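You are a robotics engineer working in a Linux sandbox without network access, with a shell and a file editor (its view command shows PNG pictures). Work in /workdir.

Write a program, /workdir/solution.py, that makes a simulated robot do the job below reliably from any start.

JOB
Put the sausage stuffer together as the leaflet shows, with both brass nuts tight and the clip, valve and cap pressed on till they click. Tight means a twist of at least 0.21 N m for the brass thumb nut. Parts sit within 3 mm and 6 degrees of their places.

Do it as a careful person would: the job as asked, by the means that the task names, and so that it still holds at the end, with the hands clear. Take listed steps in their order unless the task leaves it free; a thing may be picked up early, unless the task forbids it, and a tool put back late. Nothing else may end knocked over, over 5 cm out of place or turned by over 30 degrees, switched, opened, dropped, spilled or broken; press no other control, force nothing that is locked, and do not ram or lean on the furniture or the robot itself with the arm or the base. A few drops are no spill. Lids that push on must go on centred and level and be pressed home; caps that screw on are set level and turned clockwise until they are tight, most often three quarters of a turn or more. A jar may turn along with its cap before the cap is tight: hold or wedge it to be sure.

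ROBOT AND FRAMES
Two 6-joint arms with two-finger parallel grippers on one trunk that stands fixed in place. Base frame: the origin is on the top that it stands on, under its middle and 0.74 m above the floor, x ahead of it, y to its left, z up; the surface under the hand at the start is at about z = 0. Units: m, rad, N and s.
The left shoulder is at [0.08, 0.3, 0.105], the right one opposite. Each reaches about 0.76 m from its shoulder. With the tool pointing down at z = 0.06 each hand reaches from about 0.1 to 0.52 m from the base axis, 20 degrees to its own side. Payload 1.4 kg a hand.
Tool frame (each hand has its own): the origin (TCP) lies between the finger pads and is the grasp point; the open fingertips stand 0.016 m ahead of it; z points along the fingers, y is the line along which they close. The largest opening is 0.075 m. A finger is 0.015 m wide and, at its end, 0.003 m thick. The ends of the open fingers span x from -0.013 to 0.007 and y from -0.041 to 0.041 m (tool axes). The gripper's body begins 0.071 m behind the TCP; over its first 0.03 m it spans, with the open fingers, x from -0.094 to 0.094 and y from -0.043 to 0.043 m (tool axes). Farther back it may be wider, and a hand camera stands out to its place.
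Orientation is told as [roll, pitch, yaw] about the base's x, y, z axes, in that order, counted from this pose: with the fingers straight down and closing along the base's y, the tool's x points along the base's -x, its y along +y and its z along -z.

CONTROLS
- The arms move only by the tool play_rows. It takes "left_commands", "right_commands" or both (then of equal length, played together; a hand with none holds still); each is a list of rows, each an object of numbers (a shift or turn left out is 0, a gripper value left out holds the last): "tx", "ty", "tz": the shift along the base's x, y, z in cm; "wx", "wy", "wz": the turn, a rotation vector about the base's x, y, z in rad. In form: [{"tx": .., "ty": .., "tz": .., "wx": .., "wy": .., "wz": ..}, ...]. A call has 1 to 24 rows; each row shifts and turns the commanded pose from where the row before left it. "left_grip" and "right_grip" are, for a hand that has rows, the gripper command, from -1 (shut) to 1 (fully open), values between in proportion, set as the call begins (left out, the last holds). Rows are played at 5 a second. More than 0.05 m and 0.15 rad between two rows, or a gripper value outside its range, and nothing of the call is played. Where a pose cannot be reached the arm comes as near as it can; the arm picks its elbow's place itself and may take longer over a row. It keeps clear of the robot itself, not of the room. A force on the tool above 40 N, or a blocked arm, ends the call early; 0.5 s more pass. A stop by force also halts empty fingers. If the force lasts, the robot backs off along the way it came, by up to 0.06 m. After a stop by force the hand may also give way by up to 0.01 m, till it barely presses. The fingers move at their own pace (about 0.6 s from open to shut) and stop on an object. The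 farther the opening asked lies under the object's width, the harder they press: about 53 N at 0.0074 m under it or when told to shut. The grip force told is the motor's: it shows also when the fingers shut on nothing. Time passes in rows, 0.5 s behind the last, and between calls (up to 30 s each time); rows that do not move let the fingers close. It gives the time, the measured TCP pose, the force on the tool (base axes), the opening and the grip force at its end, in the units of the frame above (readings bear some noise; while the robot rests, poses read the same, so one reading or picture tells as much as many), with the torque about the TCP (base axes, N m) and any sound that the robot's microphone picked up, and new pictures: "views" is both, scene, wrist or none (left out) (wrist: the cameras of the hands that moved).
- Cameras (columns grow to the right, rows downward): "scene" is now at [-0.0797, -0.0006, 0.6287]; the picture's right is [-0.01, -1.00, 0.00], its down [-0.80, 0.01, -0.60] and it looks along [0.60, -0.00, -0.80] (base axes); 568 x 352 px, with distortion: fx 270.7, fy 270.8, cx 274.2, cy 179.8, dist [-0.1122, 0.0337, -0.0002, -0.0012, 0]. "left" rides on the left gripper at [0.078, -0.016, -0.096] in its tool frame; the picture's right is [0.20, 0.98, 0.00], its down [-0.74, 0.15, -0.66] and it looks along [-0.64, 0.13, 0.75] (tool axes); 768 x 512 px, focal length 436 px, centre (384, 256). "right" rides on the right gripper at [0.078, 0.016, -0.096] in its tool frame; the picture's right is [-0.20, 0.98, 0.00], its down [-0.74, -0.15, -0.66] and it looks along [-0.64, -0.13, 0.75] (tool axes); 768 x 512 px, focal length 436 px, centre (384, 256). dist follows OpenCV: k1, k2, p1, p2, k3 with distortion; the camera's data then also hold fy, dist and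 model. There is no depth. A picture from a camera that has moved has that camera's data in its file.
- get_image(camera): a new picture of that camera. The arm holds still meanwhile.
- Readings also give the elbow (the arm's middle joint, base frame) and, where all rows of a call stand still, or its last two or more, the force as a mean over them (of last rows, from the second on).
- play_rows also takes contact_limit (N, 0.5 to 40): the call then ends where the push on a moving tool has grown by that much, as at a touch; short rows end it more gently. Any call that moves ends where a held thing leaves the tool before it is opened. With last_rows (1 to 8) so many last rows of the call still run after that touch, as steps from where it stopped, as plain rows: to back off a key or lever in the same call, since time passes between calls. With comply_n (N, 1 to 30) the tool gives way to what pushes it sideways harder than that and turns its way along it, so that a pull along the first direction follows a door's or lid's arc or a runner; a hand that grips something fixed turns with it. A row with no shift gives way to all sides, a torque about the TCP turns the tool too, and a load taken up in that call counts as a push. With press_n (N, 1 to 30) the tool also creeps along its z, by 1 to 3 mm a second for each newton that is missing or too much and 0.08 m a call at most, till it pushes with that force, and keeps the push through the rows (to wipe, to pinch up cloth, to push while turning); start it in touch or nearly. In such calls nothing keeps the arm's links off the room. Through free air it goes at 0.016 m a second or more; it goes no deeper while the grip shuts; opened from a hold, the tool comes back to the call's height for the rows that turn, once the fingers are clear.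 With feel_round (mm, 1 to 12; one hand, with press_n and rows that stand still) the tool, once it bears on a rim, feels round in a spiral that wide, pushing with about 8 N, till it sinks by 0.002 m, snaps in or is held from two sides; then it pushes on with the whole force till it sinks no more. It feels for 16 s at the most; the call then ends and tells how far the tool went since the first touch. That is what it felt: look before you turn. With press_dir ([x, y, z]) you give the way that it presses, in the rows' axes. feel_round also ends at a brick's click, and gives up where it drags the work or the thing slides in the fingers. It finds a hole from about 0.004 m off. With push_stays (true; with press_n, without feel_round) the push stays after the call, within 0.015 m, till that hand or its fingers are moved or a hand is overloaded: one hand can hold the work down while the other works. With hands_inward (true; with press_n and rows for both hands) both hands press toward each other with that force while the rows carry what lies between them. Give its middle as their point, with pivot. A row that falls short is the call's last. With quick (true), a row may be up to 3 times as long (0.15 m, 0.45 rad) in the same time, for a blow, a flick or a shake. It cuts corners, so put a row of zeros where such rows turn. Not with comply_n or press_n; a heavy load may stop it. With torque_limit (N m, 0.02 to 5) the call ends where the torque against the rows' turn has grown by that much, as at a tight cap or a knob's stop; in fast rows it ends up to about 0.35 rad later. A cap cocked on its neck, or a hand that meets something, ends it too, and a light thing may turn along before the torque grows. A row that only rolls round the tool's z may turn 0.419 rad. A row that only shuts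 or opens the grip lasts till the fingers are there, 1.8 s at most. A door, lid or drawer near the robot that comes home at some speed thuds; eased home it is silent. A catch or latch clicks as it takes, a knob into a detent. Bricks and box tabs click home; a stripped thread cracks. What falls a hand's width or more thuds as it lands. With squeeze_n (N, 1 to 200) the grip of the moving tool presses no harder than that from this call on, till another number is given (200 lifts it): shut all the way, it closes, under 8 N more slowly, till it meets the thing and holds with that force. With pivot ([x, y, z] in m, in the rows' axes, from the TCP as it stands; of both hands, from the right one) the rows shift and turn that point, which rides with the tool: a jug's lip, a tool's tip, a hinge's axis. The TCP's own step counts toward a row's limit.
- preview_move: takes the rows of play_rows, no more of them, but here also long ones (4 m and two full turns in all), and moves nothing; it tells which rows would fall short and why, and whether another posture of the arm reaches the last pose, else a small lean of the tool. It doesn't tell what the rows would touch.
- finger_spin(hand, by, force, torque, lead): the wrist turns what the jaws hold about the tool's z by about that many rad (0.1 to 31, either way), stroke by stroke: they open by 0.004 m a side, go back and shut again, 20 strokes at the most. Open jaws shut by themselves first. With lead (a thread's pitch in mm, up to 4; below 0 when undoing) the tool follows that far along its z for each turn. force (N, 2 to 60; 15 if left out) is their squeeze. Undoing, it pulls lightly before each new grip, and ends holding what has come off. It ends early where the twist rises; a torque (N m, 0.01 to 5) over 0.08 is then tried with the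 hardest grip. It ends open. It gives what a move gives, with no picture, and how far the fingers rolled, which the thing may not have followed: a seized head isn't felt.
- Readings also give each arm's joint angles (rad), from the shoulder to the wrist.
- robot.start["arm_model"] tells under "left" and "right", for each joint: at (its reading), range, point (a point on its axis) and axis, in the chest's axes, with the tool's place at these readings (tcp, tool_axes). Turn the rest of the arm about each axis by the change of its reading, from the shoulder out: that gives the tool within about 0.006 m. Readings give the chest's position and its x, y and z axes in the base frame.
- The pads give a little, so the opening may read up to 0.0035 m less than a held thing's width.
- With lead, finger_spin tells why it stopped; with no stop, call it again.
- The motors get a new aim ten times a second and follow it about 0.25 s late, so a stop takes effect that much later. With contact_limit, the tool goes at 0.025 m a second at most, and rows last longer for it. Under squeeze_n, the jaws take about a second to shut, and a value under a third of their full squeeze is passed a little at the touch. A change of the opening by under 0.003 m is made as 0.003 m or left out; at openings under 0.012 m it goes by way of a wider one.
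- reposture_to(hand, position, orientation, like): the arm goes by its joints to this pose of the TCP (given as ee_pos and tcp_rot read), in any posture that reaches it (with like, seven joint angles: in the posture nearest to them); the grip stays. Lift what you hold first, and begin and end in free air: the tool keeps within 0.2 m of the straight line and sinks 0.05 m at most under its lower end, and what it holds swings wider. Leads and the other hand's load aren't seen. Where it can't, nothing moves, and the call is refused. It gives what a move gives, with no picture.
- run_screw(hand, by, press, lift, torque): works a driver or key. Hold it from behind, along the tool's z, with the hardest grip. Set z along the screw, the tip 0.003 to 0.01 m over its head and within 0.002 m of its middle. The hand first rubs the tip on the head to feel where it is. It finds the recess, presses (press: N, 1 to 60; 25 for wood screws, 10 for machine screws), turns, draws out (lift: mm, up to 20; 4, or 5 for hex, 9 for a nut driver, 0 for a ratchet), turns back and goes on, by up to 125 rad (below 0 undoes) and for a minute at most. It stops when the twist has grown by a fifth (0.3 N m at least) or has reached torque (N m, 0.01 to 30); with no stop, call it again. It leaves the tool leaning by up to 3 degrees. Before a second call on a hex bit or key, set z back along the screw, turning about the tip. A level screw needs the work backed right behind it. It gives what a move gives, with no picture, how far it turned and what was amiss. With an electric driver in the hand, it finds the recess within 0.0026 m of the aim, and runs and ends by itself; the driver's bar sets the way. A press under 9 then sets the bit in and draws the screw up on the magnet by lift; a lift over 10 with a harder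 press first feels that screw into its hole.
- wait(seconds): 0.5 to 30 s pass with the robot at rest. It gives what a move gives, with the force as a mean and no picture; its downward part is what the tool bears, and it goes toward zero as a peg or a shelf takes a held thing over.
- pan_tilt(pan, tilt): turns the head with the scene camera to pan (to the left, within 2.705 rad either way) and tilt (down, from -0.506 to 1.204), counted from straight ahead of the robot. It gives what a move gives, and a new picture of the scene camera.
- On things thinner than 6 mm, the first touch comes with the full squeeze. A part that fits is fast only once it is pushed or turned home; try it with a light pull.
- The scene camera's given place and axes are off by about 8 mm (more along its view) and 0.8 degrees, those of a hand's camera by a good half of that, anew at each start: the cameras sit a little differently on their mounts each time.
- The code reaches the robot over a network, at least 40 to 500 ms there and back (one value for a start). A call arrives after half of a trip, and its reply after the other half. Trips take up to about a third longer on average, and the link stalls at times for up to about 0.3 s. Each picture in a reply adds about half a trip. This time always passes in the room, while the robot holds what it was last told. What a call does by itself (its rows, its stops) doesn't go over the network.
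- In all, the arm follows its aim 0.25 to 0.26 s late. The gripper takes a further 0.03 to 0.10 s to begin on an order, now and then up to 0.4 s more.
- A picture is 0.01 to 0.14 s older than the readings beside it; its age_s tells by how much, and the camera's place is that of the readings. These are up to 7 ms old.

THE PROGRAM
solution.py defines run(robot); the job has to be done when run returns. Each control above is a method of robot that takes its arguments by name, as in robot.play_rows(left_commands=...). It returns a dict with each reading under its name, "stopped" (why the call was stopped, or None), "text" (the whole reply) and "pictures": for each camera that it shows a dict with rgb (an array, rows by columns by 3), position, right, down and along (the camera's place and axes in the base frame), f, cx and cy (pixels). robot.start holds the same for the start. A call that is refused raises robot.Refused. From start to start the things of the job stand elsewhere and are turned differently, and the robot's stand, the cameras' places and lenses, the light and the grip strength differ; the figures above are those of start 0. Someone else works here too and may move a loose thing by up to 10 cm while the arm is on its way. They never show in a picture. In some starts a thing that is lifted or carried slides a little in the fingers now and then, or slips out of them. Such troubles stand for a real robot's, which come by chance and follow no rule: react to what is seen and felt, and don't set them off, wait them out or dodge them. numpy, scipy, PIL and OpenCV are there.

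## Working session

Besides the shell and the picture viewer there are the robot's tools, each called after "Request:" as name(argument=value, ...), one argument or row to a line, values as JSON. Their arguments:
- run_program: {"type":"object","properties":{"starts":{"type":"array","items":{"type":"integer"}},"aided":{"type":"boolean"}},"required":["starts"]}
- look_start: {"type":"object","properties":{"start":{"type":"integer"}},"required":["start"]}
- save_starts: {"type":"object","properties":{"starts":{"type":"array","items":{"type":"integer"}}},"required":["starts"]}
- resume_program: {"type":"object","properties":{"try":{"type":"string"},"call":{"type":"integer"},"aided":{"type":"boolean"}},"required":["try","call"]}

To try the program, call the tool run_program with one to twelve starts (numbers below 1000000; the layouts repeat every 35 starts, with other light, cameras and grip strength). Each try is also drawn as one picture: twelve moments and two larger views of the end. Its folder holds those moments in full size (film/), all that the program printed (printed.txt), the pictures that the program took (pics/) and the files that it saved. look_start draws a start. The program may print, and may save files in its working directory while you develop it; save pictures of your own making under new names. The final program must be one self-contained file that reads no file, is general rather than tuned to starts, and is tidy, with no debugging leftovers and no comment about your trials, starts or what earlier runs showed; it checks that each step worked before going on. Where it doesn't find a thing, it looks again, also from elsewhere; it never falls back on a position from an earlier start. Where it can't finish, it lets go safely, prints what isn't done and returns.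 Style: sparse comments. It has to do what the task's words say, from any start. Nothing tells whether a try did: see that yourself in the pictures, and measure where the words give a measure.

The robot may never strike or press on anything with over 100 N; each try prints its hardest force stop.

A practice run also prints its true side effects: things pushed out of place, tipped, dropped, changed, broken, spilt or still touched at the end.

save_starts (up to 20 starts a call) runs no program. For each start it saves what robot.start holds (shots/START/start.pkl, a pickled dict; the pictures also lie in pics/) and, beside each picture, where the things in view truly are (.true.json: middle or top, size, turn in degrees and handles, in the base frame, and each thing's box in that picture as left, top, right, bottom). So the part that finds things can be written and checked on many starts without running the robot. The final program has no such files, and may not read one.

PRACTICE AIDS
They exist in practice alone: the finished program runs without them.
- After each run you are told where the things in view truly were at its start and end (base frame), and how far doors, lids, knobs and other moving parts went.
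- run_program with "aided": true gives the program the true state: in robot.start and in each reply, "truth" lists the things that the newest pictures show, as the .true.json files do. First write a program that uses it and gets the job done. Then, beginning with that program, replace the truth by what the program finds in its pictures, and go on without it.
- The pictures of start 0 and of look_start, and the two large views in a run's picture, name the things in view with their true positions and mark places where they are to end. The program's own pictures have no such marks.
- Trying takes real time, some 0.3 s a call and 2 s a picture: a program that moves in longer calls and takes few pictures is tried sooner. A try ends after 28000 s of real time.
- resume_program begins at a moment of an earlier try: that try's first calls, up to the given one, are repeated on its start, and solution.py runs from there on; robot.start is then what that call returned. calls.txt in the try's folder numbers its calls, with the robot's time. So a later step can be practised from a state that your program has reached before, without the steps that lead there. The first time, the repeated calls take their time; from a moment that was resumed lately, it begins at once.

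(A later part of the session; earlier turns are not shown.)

View /tmp/m.png

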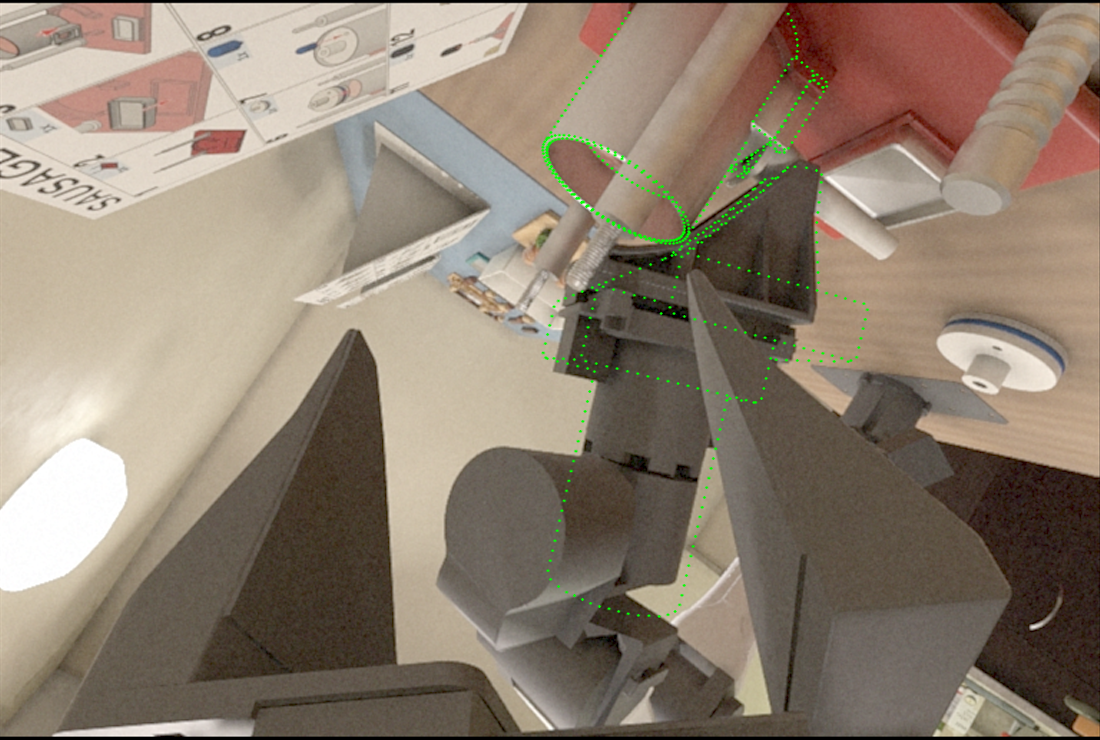

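```bash
cd /workdir && ls && wc -l src/*.py && cat src/b_shapes.py
```

```text
build.py
dev
pics
runs
shots
solution.py
src
start0
tab.py
   241 src/a_geometry.py
   152 src/b_shapes.py
   116 src/d_arm.py
   159 src/e_filter.py
   381 src/f_vision.py
   195 src/g_motion.py
   336 src/h_world.py
   265 src/i_find.py
   367 src/j_plan.py
    91 src/k_steps.py
   497 src/m_handle.py
   278 src/n_job.py
  3078 total


# ---------------------------------------------------------------- parts

RED, STEEL, MEAT, WHITE, BLUE, BRASS, BLACK, WOOD, PAPER, TABLE, HOLE = range(11)
FRONT = rx(np.pi / 2)
UPRIGHT, ON_SIDE, UPSIDE_DOWN = np.eye(3), rx(np.pi / 2), rx(np.pi)
ALL_ROUND = rz(np.arange(24) * 15 * DEG)
HALF_TURN = rz(np.array([0, np.pi]))
SLANTS = ry(np.array([-90, -67, -45, -22, 22, 45, 67, 90]) * DEG) @ EX
VENT = np.array([24.4, 0, 18])

# Where to pinch a part (mm): the middle, the closing axis, the width, and half the faces' length and height
Site = collections.namedtuple('Site', 'centre axis width half_length half_height cost rough', defaults=[0, False])


class Shape:
    """A part's looks and bulk, the turns that leave it alike, how it can lie and where it can be pinched."""

    def __init__(self, lofts, alike=(UPRIGHT,), rests=(UPRIGHT,), sites=(), lean=180, glare=0.1, key=None, rough=(),
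                 lathed=False):
        self.mesh, self.glare, self.lathed = Mesh(lofts), glare * MM, lathed or len(alike) > 4
        self.rough_sites = [self.rough_site(axis) for axis in rough]
        self.alike, self.round, self.sites, self.lean = pose(R=np.array(alike)), len(alike) > 4, sites, lean
        self.rests = [pose(-(self.mesh.vertices @ R[2]).min() * EZ, R) for R in rests]
        self.cell = np.clip(self.mesh.radius / 30, 2.5 * MM, 6 * MM)
        skin = self.mesh.surface(self.cell / 2.5)[0]
        self.tree, self.corner = cKDTree(skin), skin.min(0) - 0.08
        empty = np.ones(np.ceil((skin.max(0) + 0.08 - self.corner) / self.cell).astype(int), bool)
        empty[tuple(((skin - self.corner) / self.cell).astype(int).T)] = False
        self.field = (ndimage.distance_transform_edt(empty) * self.cell).astype(np.float32)
        self.cloud = self.mesh.surface(np.clip(self.mesh.radius / 10, 3 * MM, 8 * MM))[0]
        self.corners = np.array(list(itertools.product(*zip(skin.min(0), skin.max(0)))))
        self.patches = self.mesh.surface(self.mesh.radius / 12)
        self.key, point = key or (lofts[0][0], self.patches[0][self.patches[2] == lofts[0][0]].mean(0) / MM)
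        self.key_point = np.multiply(point, MM)

    def rough_site(self, axis):
        """A pinch across the whole part, which may turn it but gets it out of a corner."""
        reach = (self.mesh.vertices - self.mesh.centre) @ axis
        centre = self.mesh.centre + axis * (reach.max() + reach.min()) / 2
        return Site(centre / MM, axis, round(np.ptp(reach) / MM), 3, 3, 5 + 4 * abs(axis[0] * axis[2]), True)

    def angle_between(self, A, B):
        """How far two poses are turned from each other, short of the turns that leave the part alike."""
        traces = np.einsum('nij,ij->n', self.alike[:, :3, :3], A[:3, :3].T @ B[:3, :3])
        return np.arccos(np.clip(A[:3, 2] @ B[:3, 2] if self.lathed else (traces.max() - 1) / 2, -1, 1))

    def distance(self, points):
        cells = np.clip(((points - self.corner) / self.cell).astype(int), 0, np.array(self.field.shape) - 1)
        d = self.field[cells[..., 0], cells[..., 1], cells[..., 2]]
        near = d < 2.1 * self.cell
        d[near] = self.tree.query(points[near])[0]
        return d


def frame_shape():
    ring = [[(r * np.cos(a), r * np.sin(a), z) for r, z in ((39.7, 14), (39.7, 25.8), (46, 25.8), (46, 14))]
            for a in np.linspace(-54.6, 234.6, 56) * DEG]
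    rim = [[(x * (37.1 + out), y * (26.3 + out) - 115, z) for x, y in ((1, -1), (1, 1), (-1, 1), (-1, -1))]
           for out, z in ((3.3, 14), (3.3, 17.2), (0, 17.2), (0, 14))]
    post = [(12, 14), (12, 17.8), (9, 20.1), (9, 144), (3.7, 144), (3.7, 170), (2.5, 171.3), (0, 171.3)]
    lofts = [(RED, slab(179.7, 209.6, 4.1, [(120, 1.4), (0, 1.4, 4.2), (0, 14, 4.2), (120, 14)], at=(0, -45, 0))),
             (RED, np.array(ring)), (RED, np.array(rim))]
    for s in (-1, 1):
        lofts += [(RED, box(s * 23.5, s * 29.8, -51.7, -34.3, 14, 27.4)), (STEEL, lathe(post, at=(s * 70, 0, 0)))]
    return Shape(lofts, glare=0.3)


def barrel_shape():
    lofts = [(MEAT, lathe([(37.3, 95), (37.3, 71), (0, 71)], n=72)),
             (STEEL, lathe([(0, 0), (39.5, 0), (39.5, 95), (37.3, 95)], n=72)),
             (STEEL, box(-22, 22, -45.4, -33, 3.5, 41)), (STEEL, box(-22, 22, -53.4, -45.4, 3.5, 6.5))]
    for s in (-1, 1):
        lofts += [(STEEL, box(s * 18, s * 22.1, -53.4, -45.4, 6.5, 41)),
                  (STEEL, box(s * 13.5, s * 18, -53.4, -50.6, 6.5, 39))]
    return Shape(lofts, sites=[Site(R @ (38.4, 0, 85), R @ EX, 2.2, 1, 10) for R in ALL_ROUND],
                 lean=40, glare=0.4, key=(MEAT, (0, 0, 95)))


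def horn_shape():
    flange = prism([(16.9 * x, 16.9 * y, 4.5) for x, y in ((1, -1), (1, 1), (-1, 1), (-1, -1))], 0, 4, R=FRONT)
    tube = lathe([(12.6, 4), (8.05, 32.5), (6.6, 86), (5.4, 86), (5.4, 60)], R=FRONT)
    return Shape([(WHITE, flange), (WHITE, tube)], ry(np.arange(4) * np.pi / 2), (rx(7.2 * DEG), rx(-np.pi / 2)),
                 [Site((0, -24, 0), EX, 21, 8, 0), Site((0, -44, 0), EX, 16, 10, 0, 1.5)], lean=150)


def clip_shape():
    lofts = [(BLACK, slab(52, 14.6, 1.9, [(99, 8.9), (0, 8.9), (0, 17.7, 1.9), (99, 17.7)]))]
    lofts += [(BLACK, box(s * 22.7, s * 26, -7.15, 7.15, 0, 8.9)) for s in (-1, 1)]
    return Shape(lofts, HALF_TURN, (UPRIGHT, ON_SIDE, UPSIDE_DOWN), [Site((0, 0, 9), EX, 52, 6, 8)],
                 rough=[EY, EZ, -EZ])


def piston_shape():
    return Shape([(WHITE, lathe([(0, 0), (36, 0, 1.5), (36, 6)], n=64)), (BLUE, lathe([(36, 6), (36, 11)], n=64)),
                  (WHITE, lathe([(36, 11), (36, 18, 1), (11, 18)], n=64)),
                  (WHITE, lathe([(11, 18), (11, 36), (4.9, 36), (4.9, 18)]))],
                 sites=[Site((0, 0, 28), R @ EX, 22, 0, 8) for R in ALL_ROUND[:12]], lean=50, lathed=True)


def yoke_shape():
    lofts = [(RED, box(-86, 86, -15.9, 15.9, 0.3, 9.7)), (RED, box(-19.8, 33.8, -21.9, 21.9, 10, 45)),
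             (STEEL, lathe([(9, 22), (9, 43.9), (0, 43.9)], at=(16, 0, 28.2), R=FRONT)),
             (STEEL, box(11.4, 20.6, -67.9, -43.9, 23.6, 32.8))]
    lofts += [(HOLE, lathe([(r, z), (r, 0)], at=(x, 0, 0), n=24))
              for x, r, z in ((-70, 4.9, 9.7), (70, 4.9, 9.7), (0, 6.5, 45))]
    return Shape(lofts, lean=60, sites=[Site((7, -3, 33), EX, 53.6, 10, 12), Site((-5, 0, 35), EY, 43.8, 10, 10, 0.4)])


def crank_shape():
    socket = [[(5.2 * x, y, 5.2 * z) for x, z in ((1, -1), (1, 1), (-1, 1), (-1, -1))] for y in (0, -22)]
    grip = [(0, 19.8), (5.4, 19.8), (10.3, 27.2), (10.3, 60.6), (5.85, 65), (0, 65)]
    return Shape([(STEEL, lathe([(0, 0), (11, 0), (11, 22), (0, 22)], R=FRONT)), (HOLE, np.array(socket)),
                  (STEEL, box(8, 77.7, -19.8, -15.7, -6.4, 6.4)), (BLACK, lathe(grip, at=(70, 0, 0), R=FRONT))],
                 rests=(UPRIGHT, ry(np.pi)), glare=0.4, key=(BLACK, (70, -43, 0)),
                 sites=[Site((33, -17.7, 0), EY, 4.2, 12, 6.4), Site((70, -43, 0), EX, 20.6, 14, 0, 2)])


def rod_shape():
    profile = [(0, 0), (4.5, 0), (4.5, 21), (5.8, 24), (5.8, 115), (6, 116), (6, 129, 1), (0, 129)]
    return Shape([(STEEL, lathe(profile, n=20))], ALL_ROUND, (ON_SIDE,), [Site((0, 0, 120), EX, 12, 0, 8)], glare=0.4,
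                 rough=[EX])


def board_shape():
    return Shape([(WOOD, slab(269.6, 67.3, 2, [(150, 0), (0, 0), (0, 10, 1.5), (150, 10)])),
                  (WOOD, lathe([(15.9, 10), (15.9, 34), (5, 34), (5, 10)], at=(-105, 0, 0))),
                  (WOOD, lathe([(8, 10), (8, 17), (3, 17), (3, 10)], at=(-52.5, 0, 0)))], key=(WOOD, (0, 0, 10)))


@functools.lru_cache()
def shapes():
    lying = (UPRIGHT, ON_SIDE, UPSIDE_DOWN)
    pan = [(99, 0), (0, 0, 1.5), (0, 10), (0.25, 13.7), (1.9, 13.7), (2, 2, 1.5), (99, 2)]
    valve = [(0, -4.8), (2.2, -4.8), (2.75, -3.8), (2.75, 0), (7, 0), (7, 15.6, 1.9), (0, 15.6)]
    nut = [(3.9, 0), (11, 0), (11, 5.1), (13.6, 5.1), (13.6, 15.6), (11.8, 18), (3.9, 18), (3.9, 0)]
    cap = [(6, 0), (11, 0), (11, 21.1, 6.9), (0, 21.1)]
    sheet = slab(420, 297, 1, [(250, -2), (0, -2), (0, 0), (250, 0)], at=rx(63 * DEG) @ (0, 148.5, 0), R=rx(63 * DEG))
    return dict(
        frame=frame_shape(), barrel=barrel_shape(), horn=horn_shape(), clip=clip_shape(), piston=piston_shape(),
        yoke=yoke_shape(), crank=crank_shape(), rod=rod_shape(), board=board_shape(),
        leaflet=Shape([(PAPER, sheet)], glare=3),
        pan=Shape([(STEEL, slab(72, 50, 4.7, pan))], HALF_TURN, lean=60, glare=0.8,
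                  sites=[Site((0, 0, 8), EY, 50, 12, 6), Site((34.8, 0, 8), EX, 2.4, 8, 6, 1),
                         Site((0, 23.8, 8), EY, 2.4, 12, 6, 1), Site((-34.8, 0, 8), EX, 2.4, 8, 6, 1),
                         Site((0, -23.8, 8), EY, 2.4, 12, 6, 1)]),
        valve=Shape([(BLUE, lathe(valve, n=24))], ALL_ROUND, lying[1:], [Site((0, 0, 7.5), EX, 14, 0, 7)],
                    rough=SLANTS),
        nut=Shape([(BRASS, lathe(nut))], ALL_ROUND, lying, [Site((0, 0, 10.4), EX, 27.4, 0, 5.3)], glare=0.25,
                  rough=SLANTS[[0, -1]]),
        cap=Shape([(BLACK, lathe(cap))], ALL_ROUND, lying, [Site((0, 0, 8.5), EX, 22, 0, 8.5)], rough=SLANTS))
```

```bash
cd /workdir && cat src/d_arm.py && cat src/j_plan.py
```

```text
# ---------------------------------------------------------------- the arms' geometry

LOW = np.array([-2.583, -1.536, 0.38, -1.536, 0.035, -2.059])
HIGH = np.array([3.019, 2.059, 3.054, 1.536, 3.107, 2.059])
STRETCH = np.array([0, 0, 0.1, 0, 0, 0])
LINKS = np.array([[0.02, 0, 0], [0, 0, 0.264], [-0.06, 0, 0.245], [0, 0, 0.0741], [0, 0, 0], [0.044, 0, 0.1662]])
FULL_OPENING = 0.075
# Cross-sections of a finger: z, back and front x, inner and outer offset from the pad (mm)
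FINGER = np.array([(-59, -65.8, 8.9, 2.3, 24.6), (-13.8, -27.4, 8.1, 0, 6.4), (11.5, -9.7, 7.6, 0, 2.2),
                   (14, -3.1, 7.1, -0.5, 1.8)])


def shoulder(side):
    return np.array([0.06, 0.3 * side, 0.105])


def chain(side, q):
    """The joints' points (the last is the TCP), their axes and the tool's pose."""
    turns = (rz(-side * q[..., 0]), ry(q[..., 1]), ry(q[..., 2]), ry(q[..., 3]),
             rx(-side * (q[..., 4] - np.pi / 2)), rz(-side * q[..., 5]))
    R, points, axes = np.eye(3), [shoulder(side) + 0 * q[..., :1]], []
    for turn, link, axis in zip(turns, LINKS, (-side * EZ, EY, EY, EY, -side * EX, -side * EZ)):
        R = R @ turn
        axes.append(R @ axis)
        points.append(points[-1] + R @ link)
    return np.stack(points, -2), np.stack(axes, -2), pose(points[-1], R)


def forward(side, q):
    return chain(side, q)[2]


def inverse(side, T):
    """Joint angles for tool poses; out of reach, the elbow lies beyond its limits."""
    w = T[..., :3, 3] - T[..., :3, :3] @ LINKS[5] - shoulder(side)
    heading = np.arctan2(w[..., 1], w[..., 0])
    M = rz(-heading) @ T[..., :3, :3]
    pitch = np.arctan2(M[..., 0, 2], M[..., 2, 2]) % (2 * np.pi)
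    u = norm(w[..., :2]) - LINKS[0, 0] - LINKS[3, 2] * np.sin(pitch)
    v = w[..., 2] - LINKS[3, 2] * np.cos(pitch)
    upper, fore = norm(LINKS[1:3])
    cosine = (u * u + v * v - upper ** 2 - fore ** 2) / (2 * upper * fore)
    bend = np.arccos(np.clip(cosine, -1, 1)) - np.sqrt(2 * np.maximum(cosine - 1, 0))
    lift = np.arctan2(u, v) - np.arctan2(fore * np.sin(bend), upper + fore * cosine)
    elbow = bend + np.arctan2(-LINKS[2, 0], LINKS[2, 2])
    return np.stack([-side * heading, lift, elbow, pitch - lift - elbow,
                     np.pi / 2 + side * np.arcsin(np.clip(M[..., 1, 2], -1, 1)),
                     -side * np.arctan2(M[..., 1, 0], M[..., 1, 1])], -1)


def gravity_torques(points, axes):
    middles = (points[1:6] + points[2:7]) / 2
    moments = np.cross(middles[None] - points[:6, None], -9.81 * EZ) * np.array([1.47, 0.98, 0.47, 0.4, 0.6])[:, None]
    return (np.einsum('jkc,jc->jk', moments, axes) * np.triu(np.ones((6, 5)), -1)).sum(1)


def finger_lofts(opening, sections=FINGER):
    lofts = []
    for s in (-1, 1):
        pad = opening / MM / 2
        rings = [[(front, s * (pad + inner), z), (front, s * (pad + outer), z),
                  (back, s * (pad + 0.4 * inner + 0.6 * outer), z), (back, s * (pad + inner), z)][::s]
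                 for z, back, front, inner, outer in sections]
        lofts.append((BLACK, np.array(rings + [[np.mean(rings[-1], 0)] * 4])))
    return lofts


HAND_BODY = [(BLACK, box(-70, 10, -62, 62, -77, -54)), (BLACK, box(-94, -15, -43, 43, -101, -71)),
             (BLACK, lathe([(0, -200), (32, -200), (32, -77), (0, -77)], at=(-44, 0, 0), n=12))]


@functools.lru_cache(200)
def hand_mesh(opening_mm):
    return Mesh(finger_lofts(opening_mm * MM) + HAND_BODY)


@functools.lru_cache(200)
def hand_balls(opening_mm):
    """Balls (centre, radius) that cover a hand and its camera; they are finest at the fingertips."""
    sections = np.r_[FINGER[:2], [(10, -13, 7.5, 0, 3.2), (16, -8, 7, 0, 3)]]
    fingers = Mesh(finger_lofts(opening_mm * MM, sections))
    fine, coarse = fingers.surface(3.5 * MM)[0], fingers.surface(9 * MM)[0]
    groups = [(fine[fine[:, 2] > -0.012], 0), (coarse[coarse[:, 2] <= -0.012], 2 * MM),
              (Mesh(HAND_BODY).surface(20 * MM)[0], 7 * MM),
              ([(x, y, -0.1) for x in (0.02, 0.05, 0.078) for y in (-0.016, 0.016)], 20 * MM)]
    return np.concatenate([np.c_[p, np.full(len(p), r)] for p, r in groups])


def link_balls(side, q):
    points = chain(side, q)[0]
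    forearm = points[..., 2, :] + (rz(-side * q[..., 0]) @ ry(q[..., 1] + q[..., 2]))[..., 0] * LINKS[2, 0]
    spans = ((points[..., 1, :], points[..., 2, :], 0.05), (forearm, points[..., 3, :], 0.042),
             (points[..., 3, :], points[..., 4, :], 0.042))
    return np.stack([np.concatenate([a + (b - a) * t, r + 0 * a[..., :1]], -1)
                     for a, b, r in spans for t in np.linspace(0, 1, 6)], -2)


def guard_gap(side, q, hand, links):
    """How far a hand and its arm are from the bases, the upper arm and the mast, which the robot guards."""
    def from_rod(balls, a, b, radius):
        offsets, along = balls[..., :3] - a, b - a
        share = np.clip((offsets * along).sum(-1, keepdims=True) / norm(along)[..., None] ** 2, 0, 1)
        return (norm(offsets - share * along) - balls[..., 3]).min(-1) - radius

    both, points = np.concatenate([hand, links], -2), chain(side, q)[0][..., None, :]
    return np.min([from_rod(hand, shoulder(side) - 0.2 * EZ, shoulder(side) - 0.06 * EZ, 0.08),
                   from_rod(both, shoulder(-side) - 0.2 * EZ, shoulder(-side) - 0.06 * EZ, 0.08),
                   from_rod(hand, points[..., 1, :, :], points[..., 2, :, :], 0.051),
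                   from_rod(both, -0.013 * EX, -0.013 * EX + EZ, 0.037)], 0)


def placed_balls(T, balls):
    centres = balls[:, :3] @ np.swapaxes(T[..., :3, :3], -1, -2) + T[..., None, :3, 3]
    return np.concatenate([centres, np.broadcast_to(balls[:, 3:], centres[..., :1].shape)], -1)


# ---------------------------------------------------------------- planning paths, views and grasps

CRUISING_GAP, LEAST_GAP = 0.014, 0.0012
APPROACH, NEAR = 0.075, 0.028
NARROW, RELEASE = 0.007, 0.003
STOPOVER, DEAD_END = 2.5, 25
PAD_CORNERS = np.array([(-9, -14), (7, 15.5)])
HAND_CORNERS = np.array([(-0.008, 0.016, 1), (0.007, 0.016, 1), (-0.066, -0.059, 1), (-0.098, -0.067, 1),
                         (0.092, -0.086, 1)])

Hold = collections.namedtuple('Hold', 'arm tool site turn')
Move = collections.namedtuple('Move', 'body hold stopover')
Grip = collections.namedtuple('Grip', 'poses widths costs')


def backed(T, distance):
    return T @ pose(-distance * EZ)


def detours(arm, ends, count, rng):
    """Joint angles scattered about the straight way between two postures, mostly above it."""
    between = ends[0] + np.clip(rng.uniform(-0.4, 1.4, (count, 1)), 0, 1) * (ends[1] - ends[0])
    scale = rng.uniform(0.05, 1, (count, 1))
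    moved = shifted(forward(arm.side, between), scale * rng.normal((0, 0, 0.1), (0.11, 0.11, 0.06), (count, 3)))
    bent = between + scale * (rng.normal(0, 0.2, (count, 6)) / JOINT_WEIGHT ** 0.6 + (0, -0.3, -0.15, 0, 0, 0))
    return np.r_[inverse(arm.side, moved), bent]


def plan_path(world, arm, goal):
    """Tool poses along straight joint moves that keep clear of everything; a lazy roadmap finds the corners."""
    load, ends = arm.load, np.array([arm.angles, inverse(arm.side, goal)])
    within_limits(ends[1])

    def margins(tools):
        return np.c_[world.clearance(arm, tools, arm.width, load), world.altitude(tools, arm.width, load)]

    def between(a, b, step):
        return forward(arm.side, np.linspace(a, b, int(abs((b - a) * JOINT_WEIGHT).max() / step) + 2)[1:])

    def free(tools):
        leeway = end_margins - 1.5 * MM + 0.2 * norm(tools[:, None, :3, 3] - end_poses[:, :3, 3])[..., None]
        good = (margins(tools) >= np.minimum(leeway.min(1), (CRUISING_GAP, world.floor))).all(1)
        if arm.held and arm.held.kind == 'barrel':
            good &= (tools @ arm.held.local)[:, 2, 2] > np.cos(28 * DEG)
        return good

    end_poses, rng = forward(arm.side, ends), np.random.default_rng(0)
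    end_margins, nodes, checked = margins(end_poses), ends, {}
    exits = [exit for d in (0.025, 0.05, 0.09, 0.14) for exit in (shifted(end_poses, d * EZ), backed(end_poses, d))]
    for count in (0, 20, 60, 150, 300):
        extra = detours(arm, ends, count, rng) if count else inverse(arm.side, np.concatenate(exits))
        extra = extra[arm.calibration.room(extra) > 0.04]
        for batch in np.array_split(extra, len(extra) // 50 + 1):
            nodes = np.r_[nodes, batch[free(forward(arm.side, batch))]] if len(batch) else nodes
        lengths = norm((nodes[:, None] - nodes) * JOINT_WEIGHT) + 0.05
        for (i, j), passable in checked.items():
            lengths[i, j] = lengths[j, i] = lengths[i, j] * passable
        for _ in range(40 + count):
            before = csgraph.dijkstra(lengths ** (1.5 if count > 20 else 1), indices=1, return_predecessors=True)[1]
            route = [0]
            while before[route[-1]] >= 0:
                route.append(before[route[-1]])
            if len(route) == 1:
                break
            for i, j in zip(route, route[1:]):
                if (i, j) not in checked:
                    checked[i, j] = free(between(nodes[i], nodes[j], 0.02)).all()
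                if not checked[i, j]:
                    lengths[i, j] = lengths[j, i] = 0
                    break
            else:
                legs = [between(nodes[i], nodes[j], 0.035 if arm.held else 0.05) for i, j in zip(route, route[1:])]
                return [T for leg in legs for T in (*leg, leg[-1])][:-1]
    raise Trouble('there is no free path')


def reach_cost(arm, tools, lenience=0):
    """A cost for being near a joint's limit at any of the poses along the last but two axis."""
    room = arm.calibration.room(inverse(arm.side, tools)).min(-1)
    return np.where(room > 0.045 - 0.035 * lenience, np.maximum(1 - room / 0.25, 0) ** 2 * 2.5, np.inf)


def gap_cost(gap, lenience=0):
    return np.where(gap > LEAST_GAP - 2 * MM * lenience, np.maximum(1 - gap / (6 * MM), 0) ** 2 * 4, np.inf)


def clutter_cost(world, tools, opening):
    return np.clip(-np.minimum(*(world.altitude(backed(tools, d), opening) for d in (0, 0.03))) / 0.003, 0, 8)


def mishap_cost(world, tools):
    """A cost for tool poses like those at which something went wrong before."""
    cost = np.zeros(len(tools))
    for T in world.mishaps:
        apart = norm(tools[:, :3, 3] - T[:3, 3]) / 0.03, norm((tools[:, :3, :3] - T[:3, :3]).reshape(-1, 9)) / 0.6
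        cost += 2 * np.exp(-apart[0] ** 2 - apart[1] ** 2)
    return cost


def plan_view(world, arm, marks, distance, unlike=(), subject=None, others=None, berth=0.04):
    """A tool pose whose camera shows the marks, from a direction unlike the given ones."""
    middle = marks.mean(0)
    heading = np.arctan2(*(middle - shoulder(arm.side))[1::-1])
    grid = np.array(list(itertools.product(
        np.arange(-100, 101, 25), np.arange(-20, 81, 16), (-35, 0, 35), (-0.35, 0, 0.35), (1, 1.25, 1.5))))
    R = rz(heading) @ rx(grid[:, 2] * DEG) @ ry(-grid[:, 1] * DEG) @ rz(grid[:, 0] * DEG) @ TOOL_DOWN
    rays = unit(np.c_[grid[:, 3], np.full(len(grid), -0.27), np.ones(len(grid))]) @ arm.camera.local[:3, :3].T
    sights = np.einsum('nij,nj->ni', R, rays)
    tools = pose(middle - sights * distance * grid[:, 4:] - R @ arm.camera.local[:3, 3], R)
    cost = reach_cost(arm, tools[:, None]) + 0.3 * norm((inverse(arm.side, tools) - arm.angles) * JOINT_WEIGHT)
    cost += 1.5 * (grid[:, 4] - 1) + abs(grid[:, 3]) + 2 * (sights[:, 2] + 0.72) ** 2
    for direction in unlike:
        cost += 2.5 * (sights @ unit(direction)) ** 2
    order = np.argsort(cost)[:np.isfinite(cost).sum()]
    best, best_cost = None, np.inf
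    for batch in np.split(order, range(60, len(order), 60)):
        if not len(batch) or cost[batch[0]] > best_cost:
            break
        batch = batch[world.altitude(tools[batch], arm.width) > world.floor + 0.01]
        for k in batch[world.clearance(arm, tools[batch], arm.width, others=others, berth=berth) > 0.018]:
            if cost[k] < best_cost:
                camera = tools[k] @ arm.camera.local
                blockers = world.blockers(camera, subject)
                blockers[world.arms.index(arm)] = hand_mesh(arm.gap_mm), inv(arm.camera.local)
                p = apply(inv(camera), marks)
                lost = hidden(p, blockers, 4 * MM) | (abs(p[:, :2]) > p[:, 2:] * (0.82, 0.54)).any(1)
                if lost.mean() < 0.8 and cost[k] + 5 * lost.mean() < best_cost:
                    best, best_cost = tools[k], cost[k] + 5 * lost.mean()
    return best


class Grasps:
    """All the tool poses, in a part's frame, that pinch it at one of its proper sites, or else its rough ones."""

    def __init__(self, shape, rough):
        poses, details, sites = [], [], []
        leans, offsets = np.arange(-170, 181, 10), list(itertools.product((-5, -1, 3), (5, 9, 12, 14.5, 17)))
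        if rough:
            offsets = list(itertools.product((-5, -1, 3), (9, 12)))
        elif shape.mesh.radius < 0.013:
            offsets = list(itertools.product(np.arange(-7, 6, 1.5), np.arange(9, 18, 1.5)))
        for site, flip, lean in itertools.product(shape.rough_sites if rough else shape.sites,
                                                  (1, -1)[:1 + (len(shape.alike) == 1)],
                                                  leans[abs(leans) <= shape.lean]):
            y = flip * np.asarray(site.axis)
            along = unit(np.cross(y, EZ if abs(y[2]) < 0.99 else EX))
            up = np.cross(along, y)
            z = rot(y * lean * DEG) @ -up
            x = np.cross(y, z)
            face = np.array([u * site.half_length * along + v * site.half_height * up
                             for u in np.linspace(-1, 1, 9) for v in np.linspace(-1, 1, 9)]) @ np.c_[x, z]
            for offset in offsets:
                depth = np.minimum(face + offset - PAD_CORNERS[0], PAD_CORNERS[1] - face - offset).min(1)
                touch = face[depth > 1.5]
                if len(touch) and np.ptp(touch, axis=0).max() > 3:
                    weak = np.maximum(1 - norm(np.ptp(touch, axis=0)) / 14, 0) + np.maximum(1 - depth.max() / 6, 0)
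                    cost = site.cost + 2 * weak ** 2 + (0 if rough else min(abs(lean) / 50, 1.7) ** 2)
                    cost += 0.02 * norm(np.subtract(offset, (-1, 6)))
                    poses.append(pose((site.centre - np.c_[x, z] @ offset) * MM, np.c_[x, y, z]))
                    details.append((site.width * MM, cost))
                    sites.append(site)
        poses, details = np.array(poses), np.array(details)
        keep = np.ones(len(poses), bool)
        for width, distance in itertools.product(set(details[:, 0]), (0, 0.012, 0.03)):
            for k in np.array_split(np.flatnonzero(keep & (details[:, 0] == width)), len(poses) // 200 + 1):
                balls = placed_balls(backed(poses[k], distance), hand_balls(round(self.opening(width) / MM)))
                keep[k] = (shape.distance(balls[..., :3]) - balls[..., 3]).min(1) > 2 * MM
        self.poses, self.widths, self.costs = poses[keep], *details[keep].T
        self.sites = list(itertools.compress(sites, keep))

    @staticmethod
    def opening(width):
        return min(width + 0.014, FULL_OPENING)


@functools.lru_cache()
def grasps_of(shape, rough):
    return Grasps(shape, rough)


class Holds:
    """What it costs to take or leave a part at some poses with each grasp; collisions are checked on demand."""

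    def __init__(self, world, arm, body, grasps, parts, rise, picking, ignore=()):
        self.world, self.arm, self.grasps, self.rise, self.picking = world, arm, grasps, rise, picking
        self.lenience = arm.held is body
        self.backs, self.ignore = (0.012, 0.035, APPROACH) if picking else (0.012, 0.04), (body, *ignore)
        upward = np.einsum('pi,hij->phj', parts[:, 2, :3], grasps.poses[:, :3]) + parts[:, None, 2, 3:] * (0, 0, 0, 1)
        lowest = (upward[..., [0, 2, 3]] @ HAND_CORNERS.T).min(-1) - abs(upward[..., 1]) * (grasps.widths / 2 + 0.008)
        rows, columns = np.nonzero((upward[..., 2] < -0.15) & (lowest > LEAST_GAP - 3 * MM * self.lenience))
        tools, cost = parts[rows] @ grasps.poses[columns], np.full(lowest.shape, np.inf, np.float16)
        stations = np.stack([tools, shifted(tools, rise), backed(tools, self.backs[-1])], 1)
        cost[rows, columns] = (reach_cost(arm, stations, self.lenience) + 0.5 * (1 + upward[rows, columns, 2])
                               + mishap_cost(world, tools))
        self.usable = np.union1d(np.flatnonzero(np.isfinite(cost).any(1)), [0])
        self.parts, self.cost, self.least = parts[self.usable], cost[self.usable], cost.min(0)
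        self.checked = np.zeros(self.cost.shape, bool)

    def gaps(self, tools, width, opening):
        stations = [(backed(tools, d), opening) for d in (0, *self.backs)]
        stations += [(shifted(tools, t * self.rise), width) for t in (0.5, 1)]
        gap, parked = np.full(len(tools), FAR), [forward(-self.arm.side, PARKED)]
        credit, taper = (self.world.daring, 12) if self.picking else (0.7 * MM, 30)
        for poses, jaws in stations:
            left = gap > -2 * MM * self.lenience
            if left.any():
                gap[left] = np.minimum(gap[left], credit + self.world.clearance(
                    self.arm, poses[left], jaws, ignore=self.ignore, others=parked, taper=taper))
        return gap

    def confirm(self, rows, columns):
        fresh, widths = ~self.checked[rows, columns], self.grasps.widths[columns]
        for width in set(widths[fresh]):
            k = fresh & (widths == width)
            tools = self.parts[rows[k]] @ self.grasps.poses[columns[k]]
            if self.picking:
                cost = gap_cost(self.gaps(tools, width, Grasps.opening(width)))
                tight = cost > 1.5
                cost[tight] = np.minimum(cost[tight], 1.5 + gap_cost(self.gaps(tools[tight], width, width + NARROW)))
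            else:
                cost = gap_cost(self.gaps(tools, width, width + RELEASE), self.lenience)
            self.cost[rows[k], columns[k]] += cost + clutter_cost(self.world, tools, width)
        self.checked[rows, columns] = True
        self.least[columns] = self.cost[:, columns].min(0)


def cheapest(*ends):
    """The grasp that costs least at all ends together: its cost, its index and the pose to use at the first end."""
    while True:
        total = ends[0].grasps.costs + sum(end.least for end in ends)
        order = np.argsort(total)[:min(24, np.isfinite(total).sum())]
        if not len(order):
            return np.inf, None, None
        rows = [end.cost[:, order].argmin(0) for end in ends]
        if all(end.checked[r[0], order[0]] for end, r in zip(ends, rows)):
            return total[order[0]], order[0], ends[0].usable[rows[0][0]]
        for end, r in zip(ends, rows):
            end.confirm(r, order)


def free_spots(world, body):
    """Places on the table that leave room round a part, the roomiest and handiest first."""
    across = world.midline + np.arange(-0.42, 0.43, 0.02)
    spots = np.array(list(itertools.product(np.arange(0.14, 0.53, 0.02), across, [0.01])))
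    room = np.min([norm(spots[:, :2] - shoulder(side)[:2]) - 0.11 for side in (1, -1)], 0)
    room = np.minimum(room, ground_value(ndimage.distance_transform_edt(world.relief == 0) * GROUND_CELL, spots) - 0.02)
    for other in world.bodies:
        if other.known and other is not body:
            room = np.minimum(room, cKDTree(apply(other.T, other.shape.cloud)[:, :2]).query(spots[:, :2])[0])
    offsets = body.shape.cloud - body.shape.mesh.centre
    spare, chosen = room - max(norm(offsets @ rest[:2, :3].T).max() for rest in body.shape.rests), []
    for k in np.argsort(0.1 * abs(spots[:, 0] - 0.3) + 0.02 * abs(spots[:, 1]) - np.minimum(spare, 0.05)):
        if spare[k] > 0.015 and all(norm(spots[k] - c) > 0.075 for c in chosen):
            chosen.append(spots[k])
    return np.array(chosen[:12]).reshape(-1, 3) * (1, 1, 0)


def resting_poses(shape, spots, rests, step=30):
    poses = []
    for rest in rests:
        centred = shifted(rest, apply(rest, shape.mesh.centre) * (-1, -1, 0))
        turns = rz(np.arange(0, 1 if shape.round and abs(rest[2, 2]) > 0.9 else 360, step) * DEG)
        poses += [pose(spot, R) @ centred for spot in spots for R in turns]
    return np.array(poses).reshape(-1, 4, 4)


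def best_leg(body, *stations):
    """The cost of the best way to carry a part through some sets of poses, and the hold for it."""
    cost, grasp, row, start = min(((*cheapest(*ends), ends[0]) for ends in zip(*stations)), key=lambda leg: leg[0])
    if grasp is None:
        return np.inf, None
    turn = body.shape.alike[row % len(body.shape.alike)]
    return cost, Hold(start.arm, turn @ start.grasps.poses[grasp], start.grasps.sites[grasp], turn)


def all_alike(body, poses):
    return (poses.reshape(-1, 1, 4, 4) @ body.shape.alike).reshape(-1, 4, 4)


def holds_at(world, body, T, rise, picking, rough=False, ignore=()):
    grasps = grasps_of(body.shape, rough)
    return [Holds(world, arm, body, grasps, all_alike(body, T), rise, picking, ignore) for arm in world.arms]


def ways_to_leave(body, T):
    """The poses in which a part may be let go to end at a resting pose; a round one settles on its side by itself."""
    if not body.shape.round or abs(T[2, 2]) > 0.9:
        return T[None]
    angles = dict(nut=(0, -10, 10), rod=(0, -15, 15, -30, 30)).get(body.kind, (0, -25, 25))
    poses = [turned(T, angle * DEG * np.cross(T[:3, 2], EZ), apply(T, body.shape.mesh.centre)) for angle in angles]
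    return np.array([shifted(P, (1 * MM - apply(P, body.shape.mesh.vertices)[:, 2].min()) * EZ) for P in poses])


def plan_stopover(world, body, picks, seats=None, rival=(np.inf, None), rough=False):
    """The cheapest move to a free place on the table, counting the way on to the seats, unless a rival is cheaper."""
    shape, journeys = body.shape, []
    if STOPOVER + best_leg(body, picks)[0] + (min(best_leg(body, seats)[0], DEAD_END) if seats else 0) >= rival[0]:
        return rival
    for T in resting_poses(shape, free_spots(world, body), shape.rests if shape.round else shape.rests[:1]):
        ways, there = ways_to_leave(body, T), holds_at(world, body, T, 0.03 * EZ, True)
        leaving = holds_at(world, body, ways, 0.03 * EZ, False, rough) if len(ways) > 1 or rough else there
        journeys.append((ways, (picks, leaving), (there, seats or there)))

    def hope(journey):
        first, second = (min((a.grasps.costs + a.least + b.least).min() for a, b in zip(*leg)) for leg in journey[1:])
        return STOPOVER + first + min(second, DEAD_END)

    (limit, move), hopes = rival, np.array([hope(journey) for journey in journeys])
    for _ in range(25):
        if not len(hopes) or hopes.min() >= limit:
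            break
        k = hopes.argmin()
        ways, first, second = journeys[k]
        cost, hold = best_leg(body, *first)
        cost += STOPOVER + min(best_leg(body, *second)[0], DEAD_END)
        if cost < limit:
            limit, move = cost, Move(body, hold, ways)
        hopes = np.array([hope(journey) if old < limit else old for old, journey in zip(hopes, journeys)])
        hopes[k] = np.inf
    return limit, move


def picks_of(world, body, **options):
    return holds_at(world, body, body.T, lift_for(world, body), True, **options)


def plan_clearing(world, body):
    """A move that takes away a neighbour which keeps the fingers from a part."""
    loose = [other for other in world.known if other.shape.sites and not other.fitted and other is not body]
    loose.sort(key=lambda other: norm(other.middle - body.middle) - other.shape.mesh.radius)
    groups = [group for count in (1, 2) for group in itertools.combinations(loose[:4], count)]
    for group in sorted(groups, key=lambda group: world['rod'] in group):
        for other in group if best_leg(body, picks_of(world, body, ignore=group))[1] else ():
            move = plan_stopover(world, other, picks_of(world, other))[1]
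            if move:
                return move
    return None


def plan_move(world, body, seat, rise):
    """The next move toward seating a part: straight there, by way of the table, or clearing away a neighbour."""
    picks, seats = picks_of(world, body), holds_at(world, body, seat, rise, False)
    cost, hold = best_leg(body, picks, seats)
    cost, move = plan_stopover(world, body, picks, seats, (cost, hold and Move(body, hold, None)))
    clearing = None if best_leg(body, picks)[1] else plan_clearing(world, body)
    if body.shape.rough_sites and not clearing:
        move = plan_stopover(world, body, picks_of(world, body, rough=True), seats, (cost, move), rough=True)[1]
    return clearing or move


def plan_nudge(world, body, seat):
    """The move that takes a part which is part way in by a short way to its seat, if there is one."""
    hold = best_leg(body, holds_at(world, body, body.T, 0 * EZ, True), holds_at(world, body, seat, 0 * EZ, False))[1]
    return hold and Move(body, hold, None)


def lift_for(world, body):
    """How far a part has to go straight up to come free of where it is."""
    heights = np.arange(0.02, 0.11, 0.005)
    gaps = np.full(len(heights), FAR)
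    cloud = apply(body.T, body.shape.cloud) + heights[:, None, None] * EZ
    for other in world.bodies:
        if other.known and other is not body and other.kind != 'leaflet':
            gaps = np.minimum(gaps, other.shape.distance(apply(inv(other.T), cloud)).min(1))
    return (heights[np.argmax(gaps > 6 * MM)] + 0.008) * EZ
```

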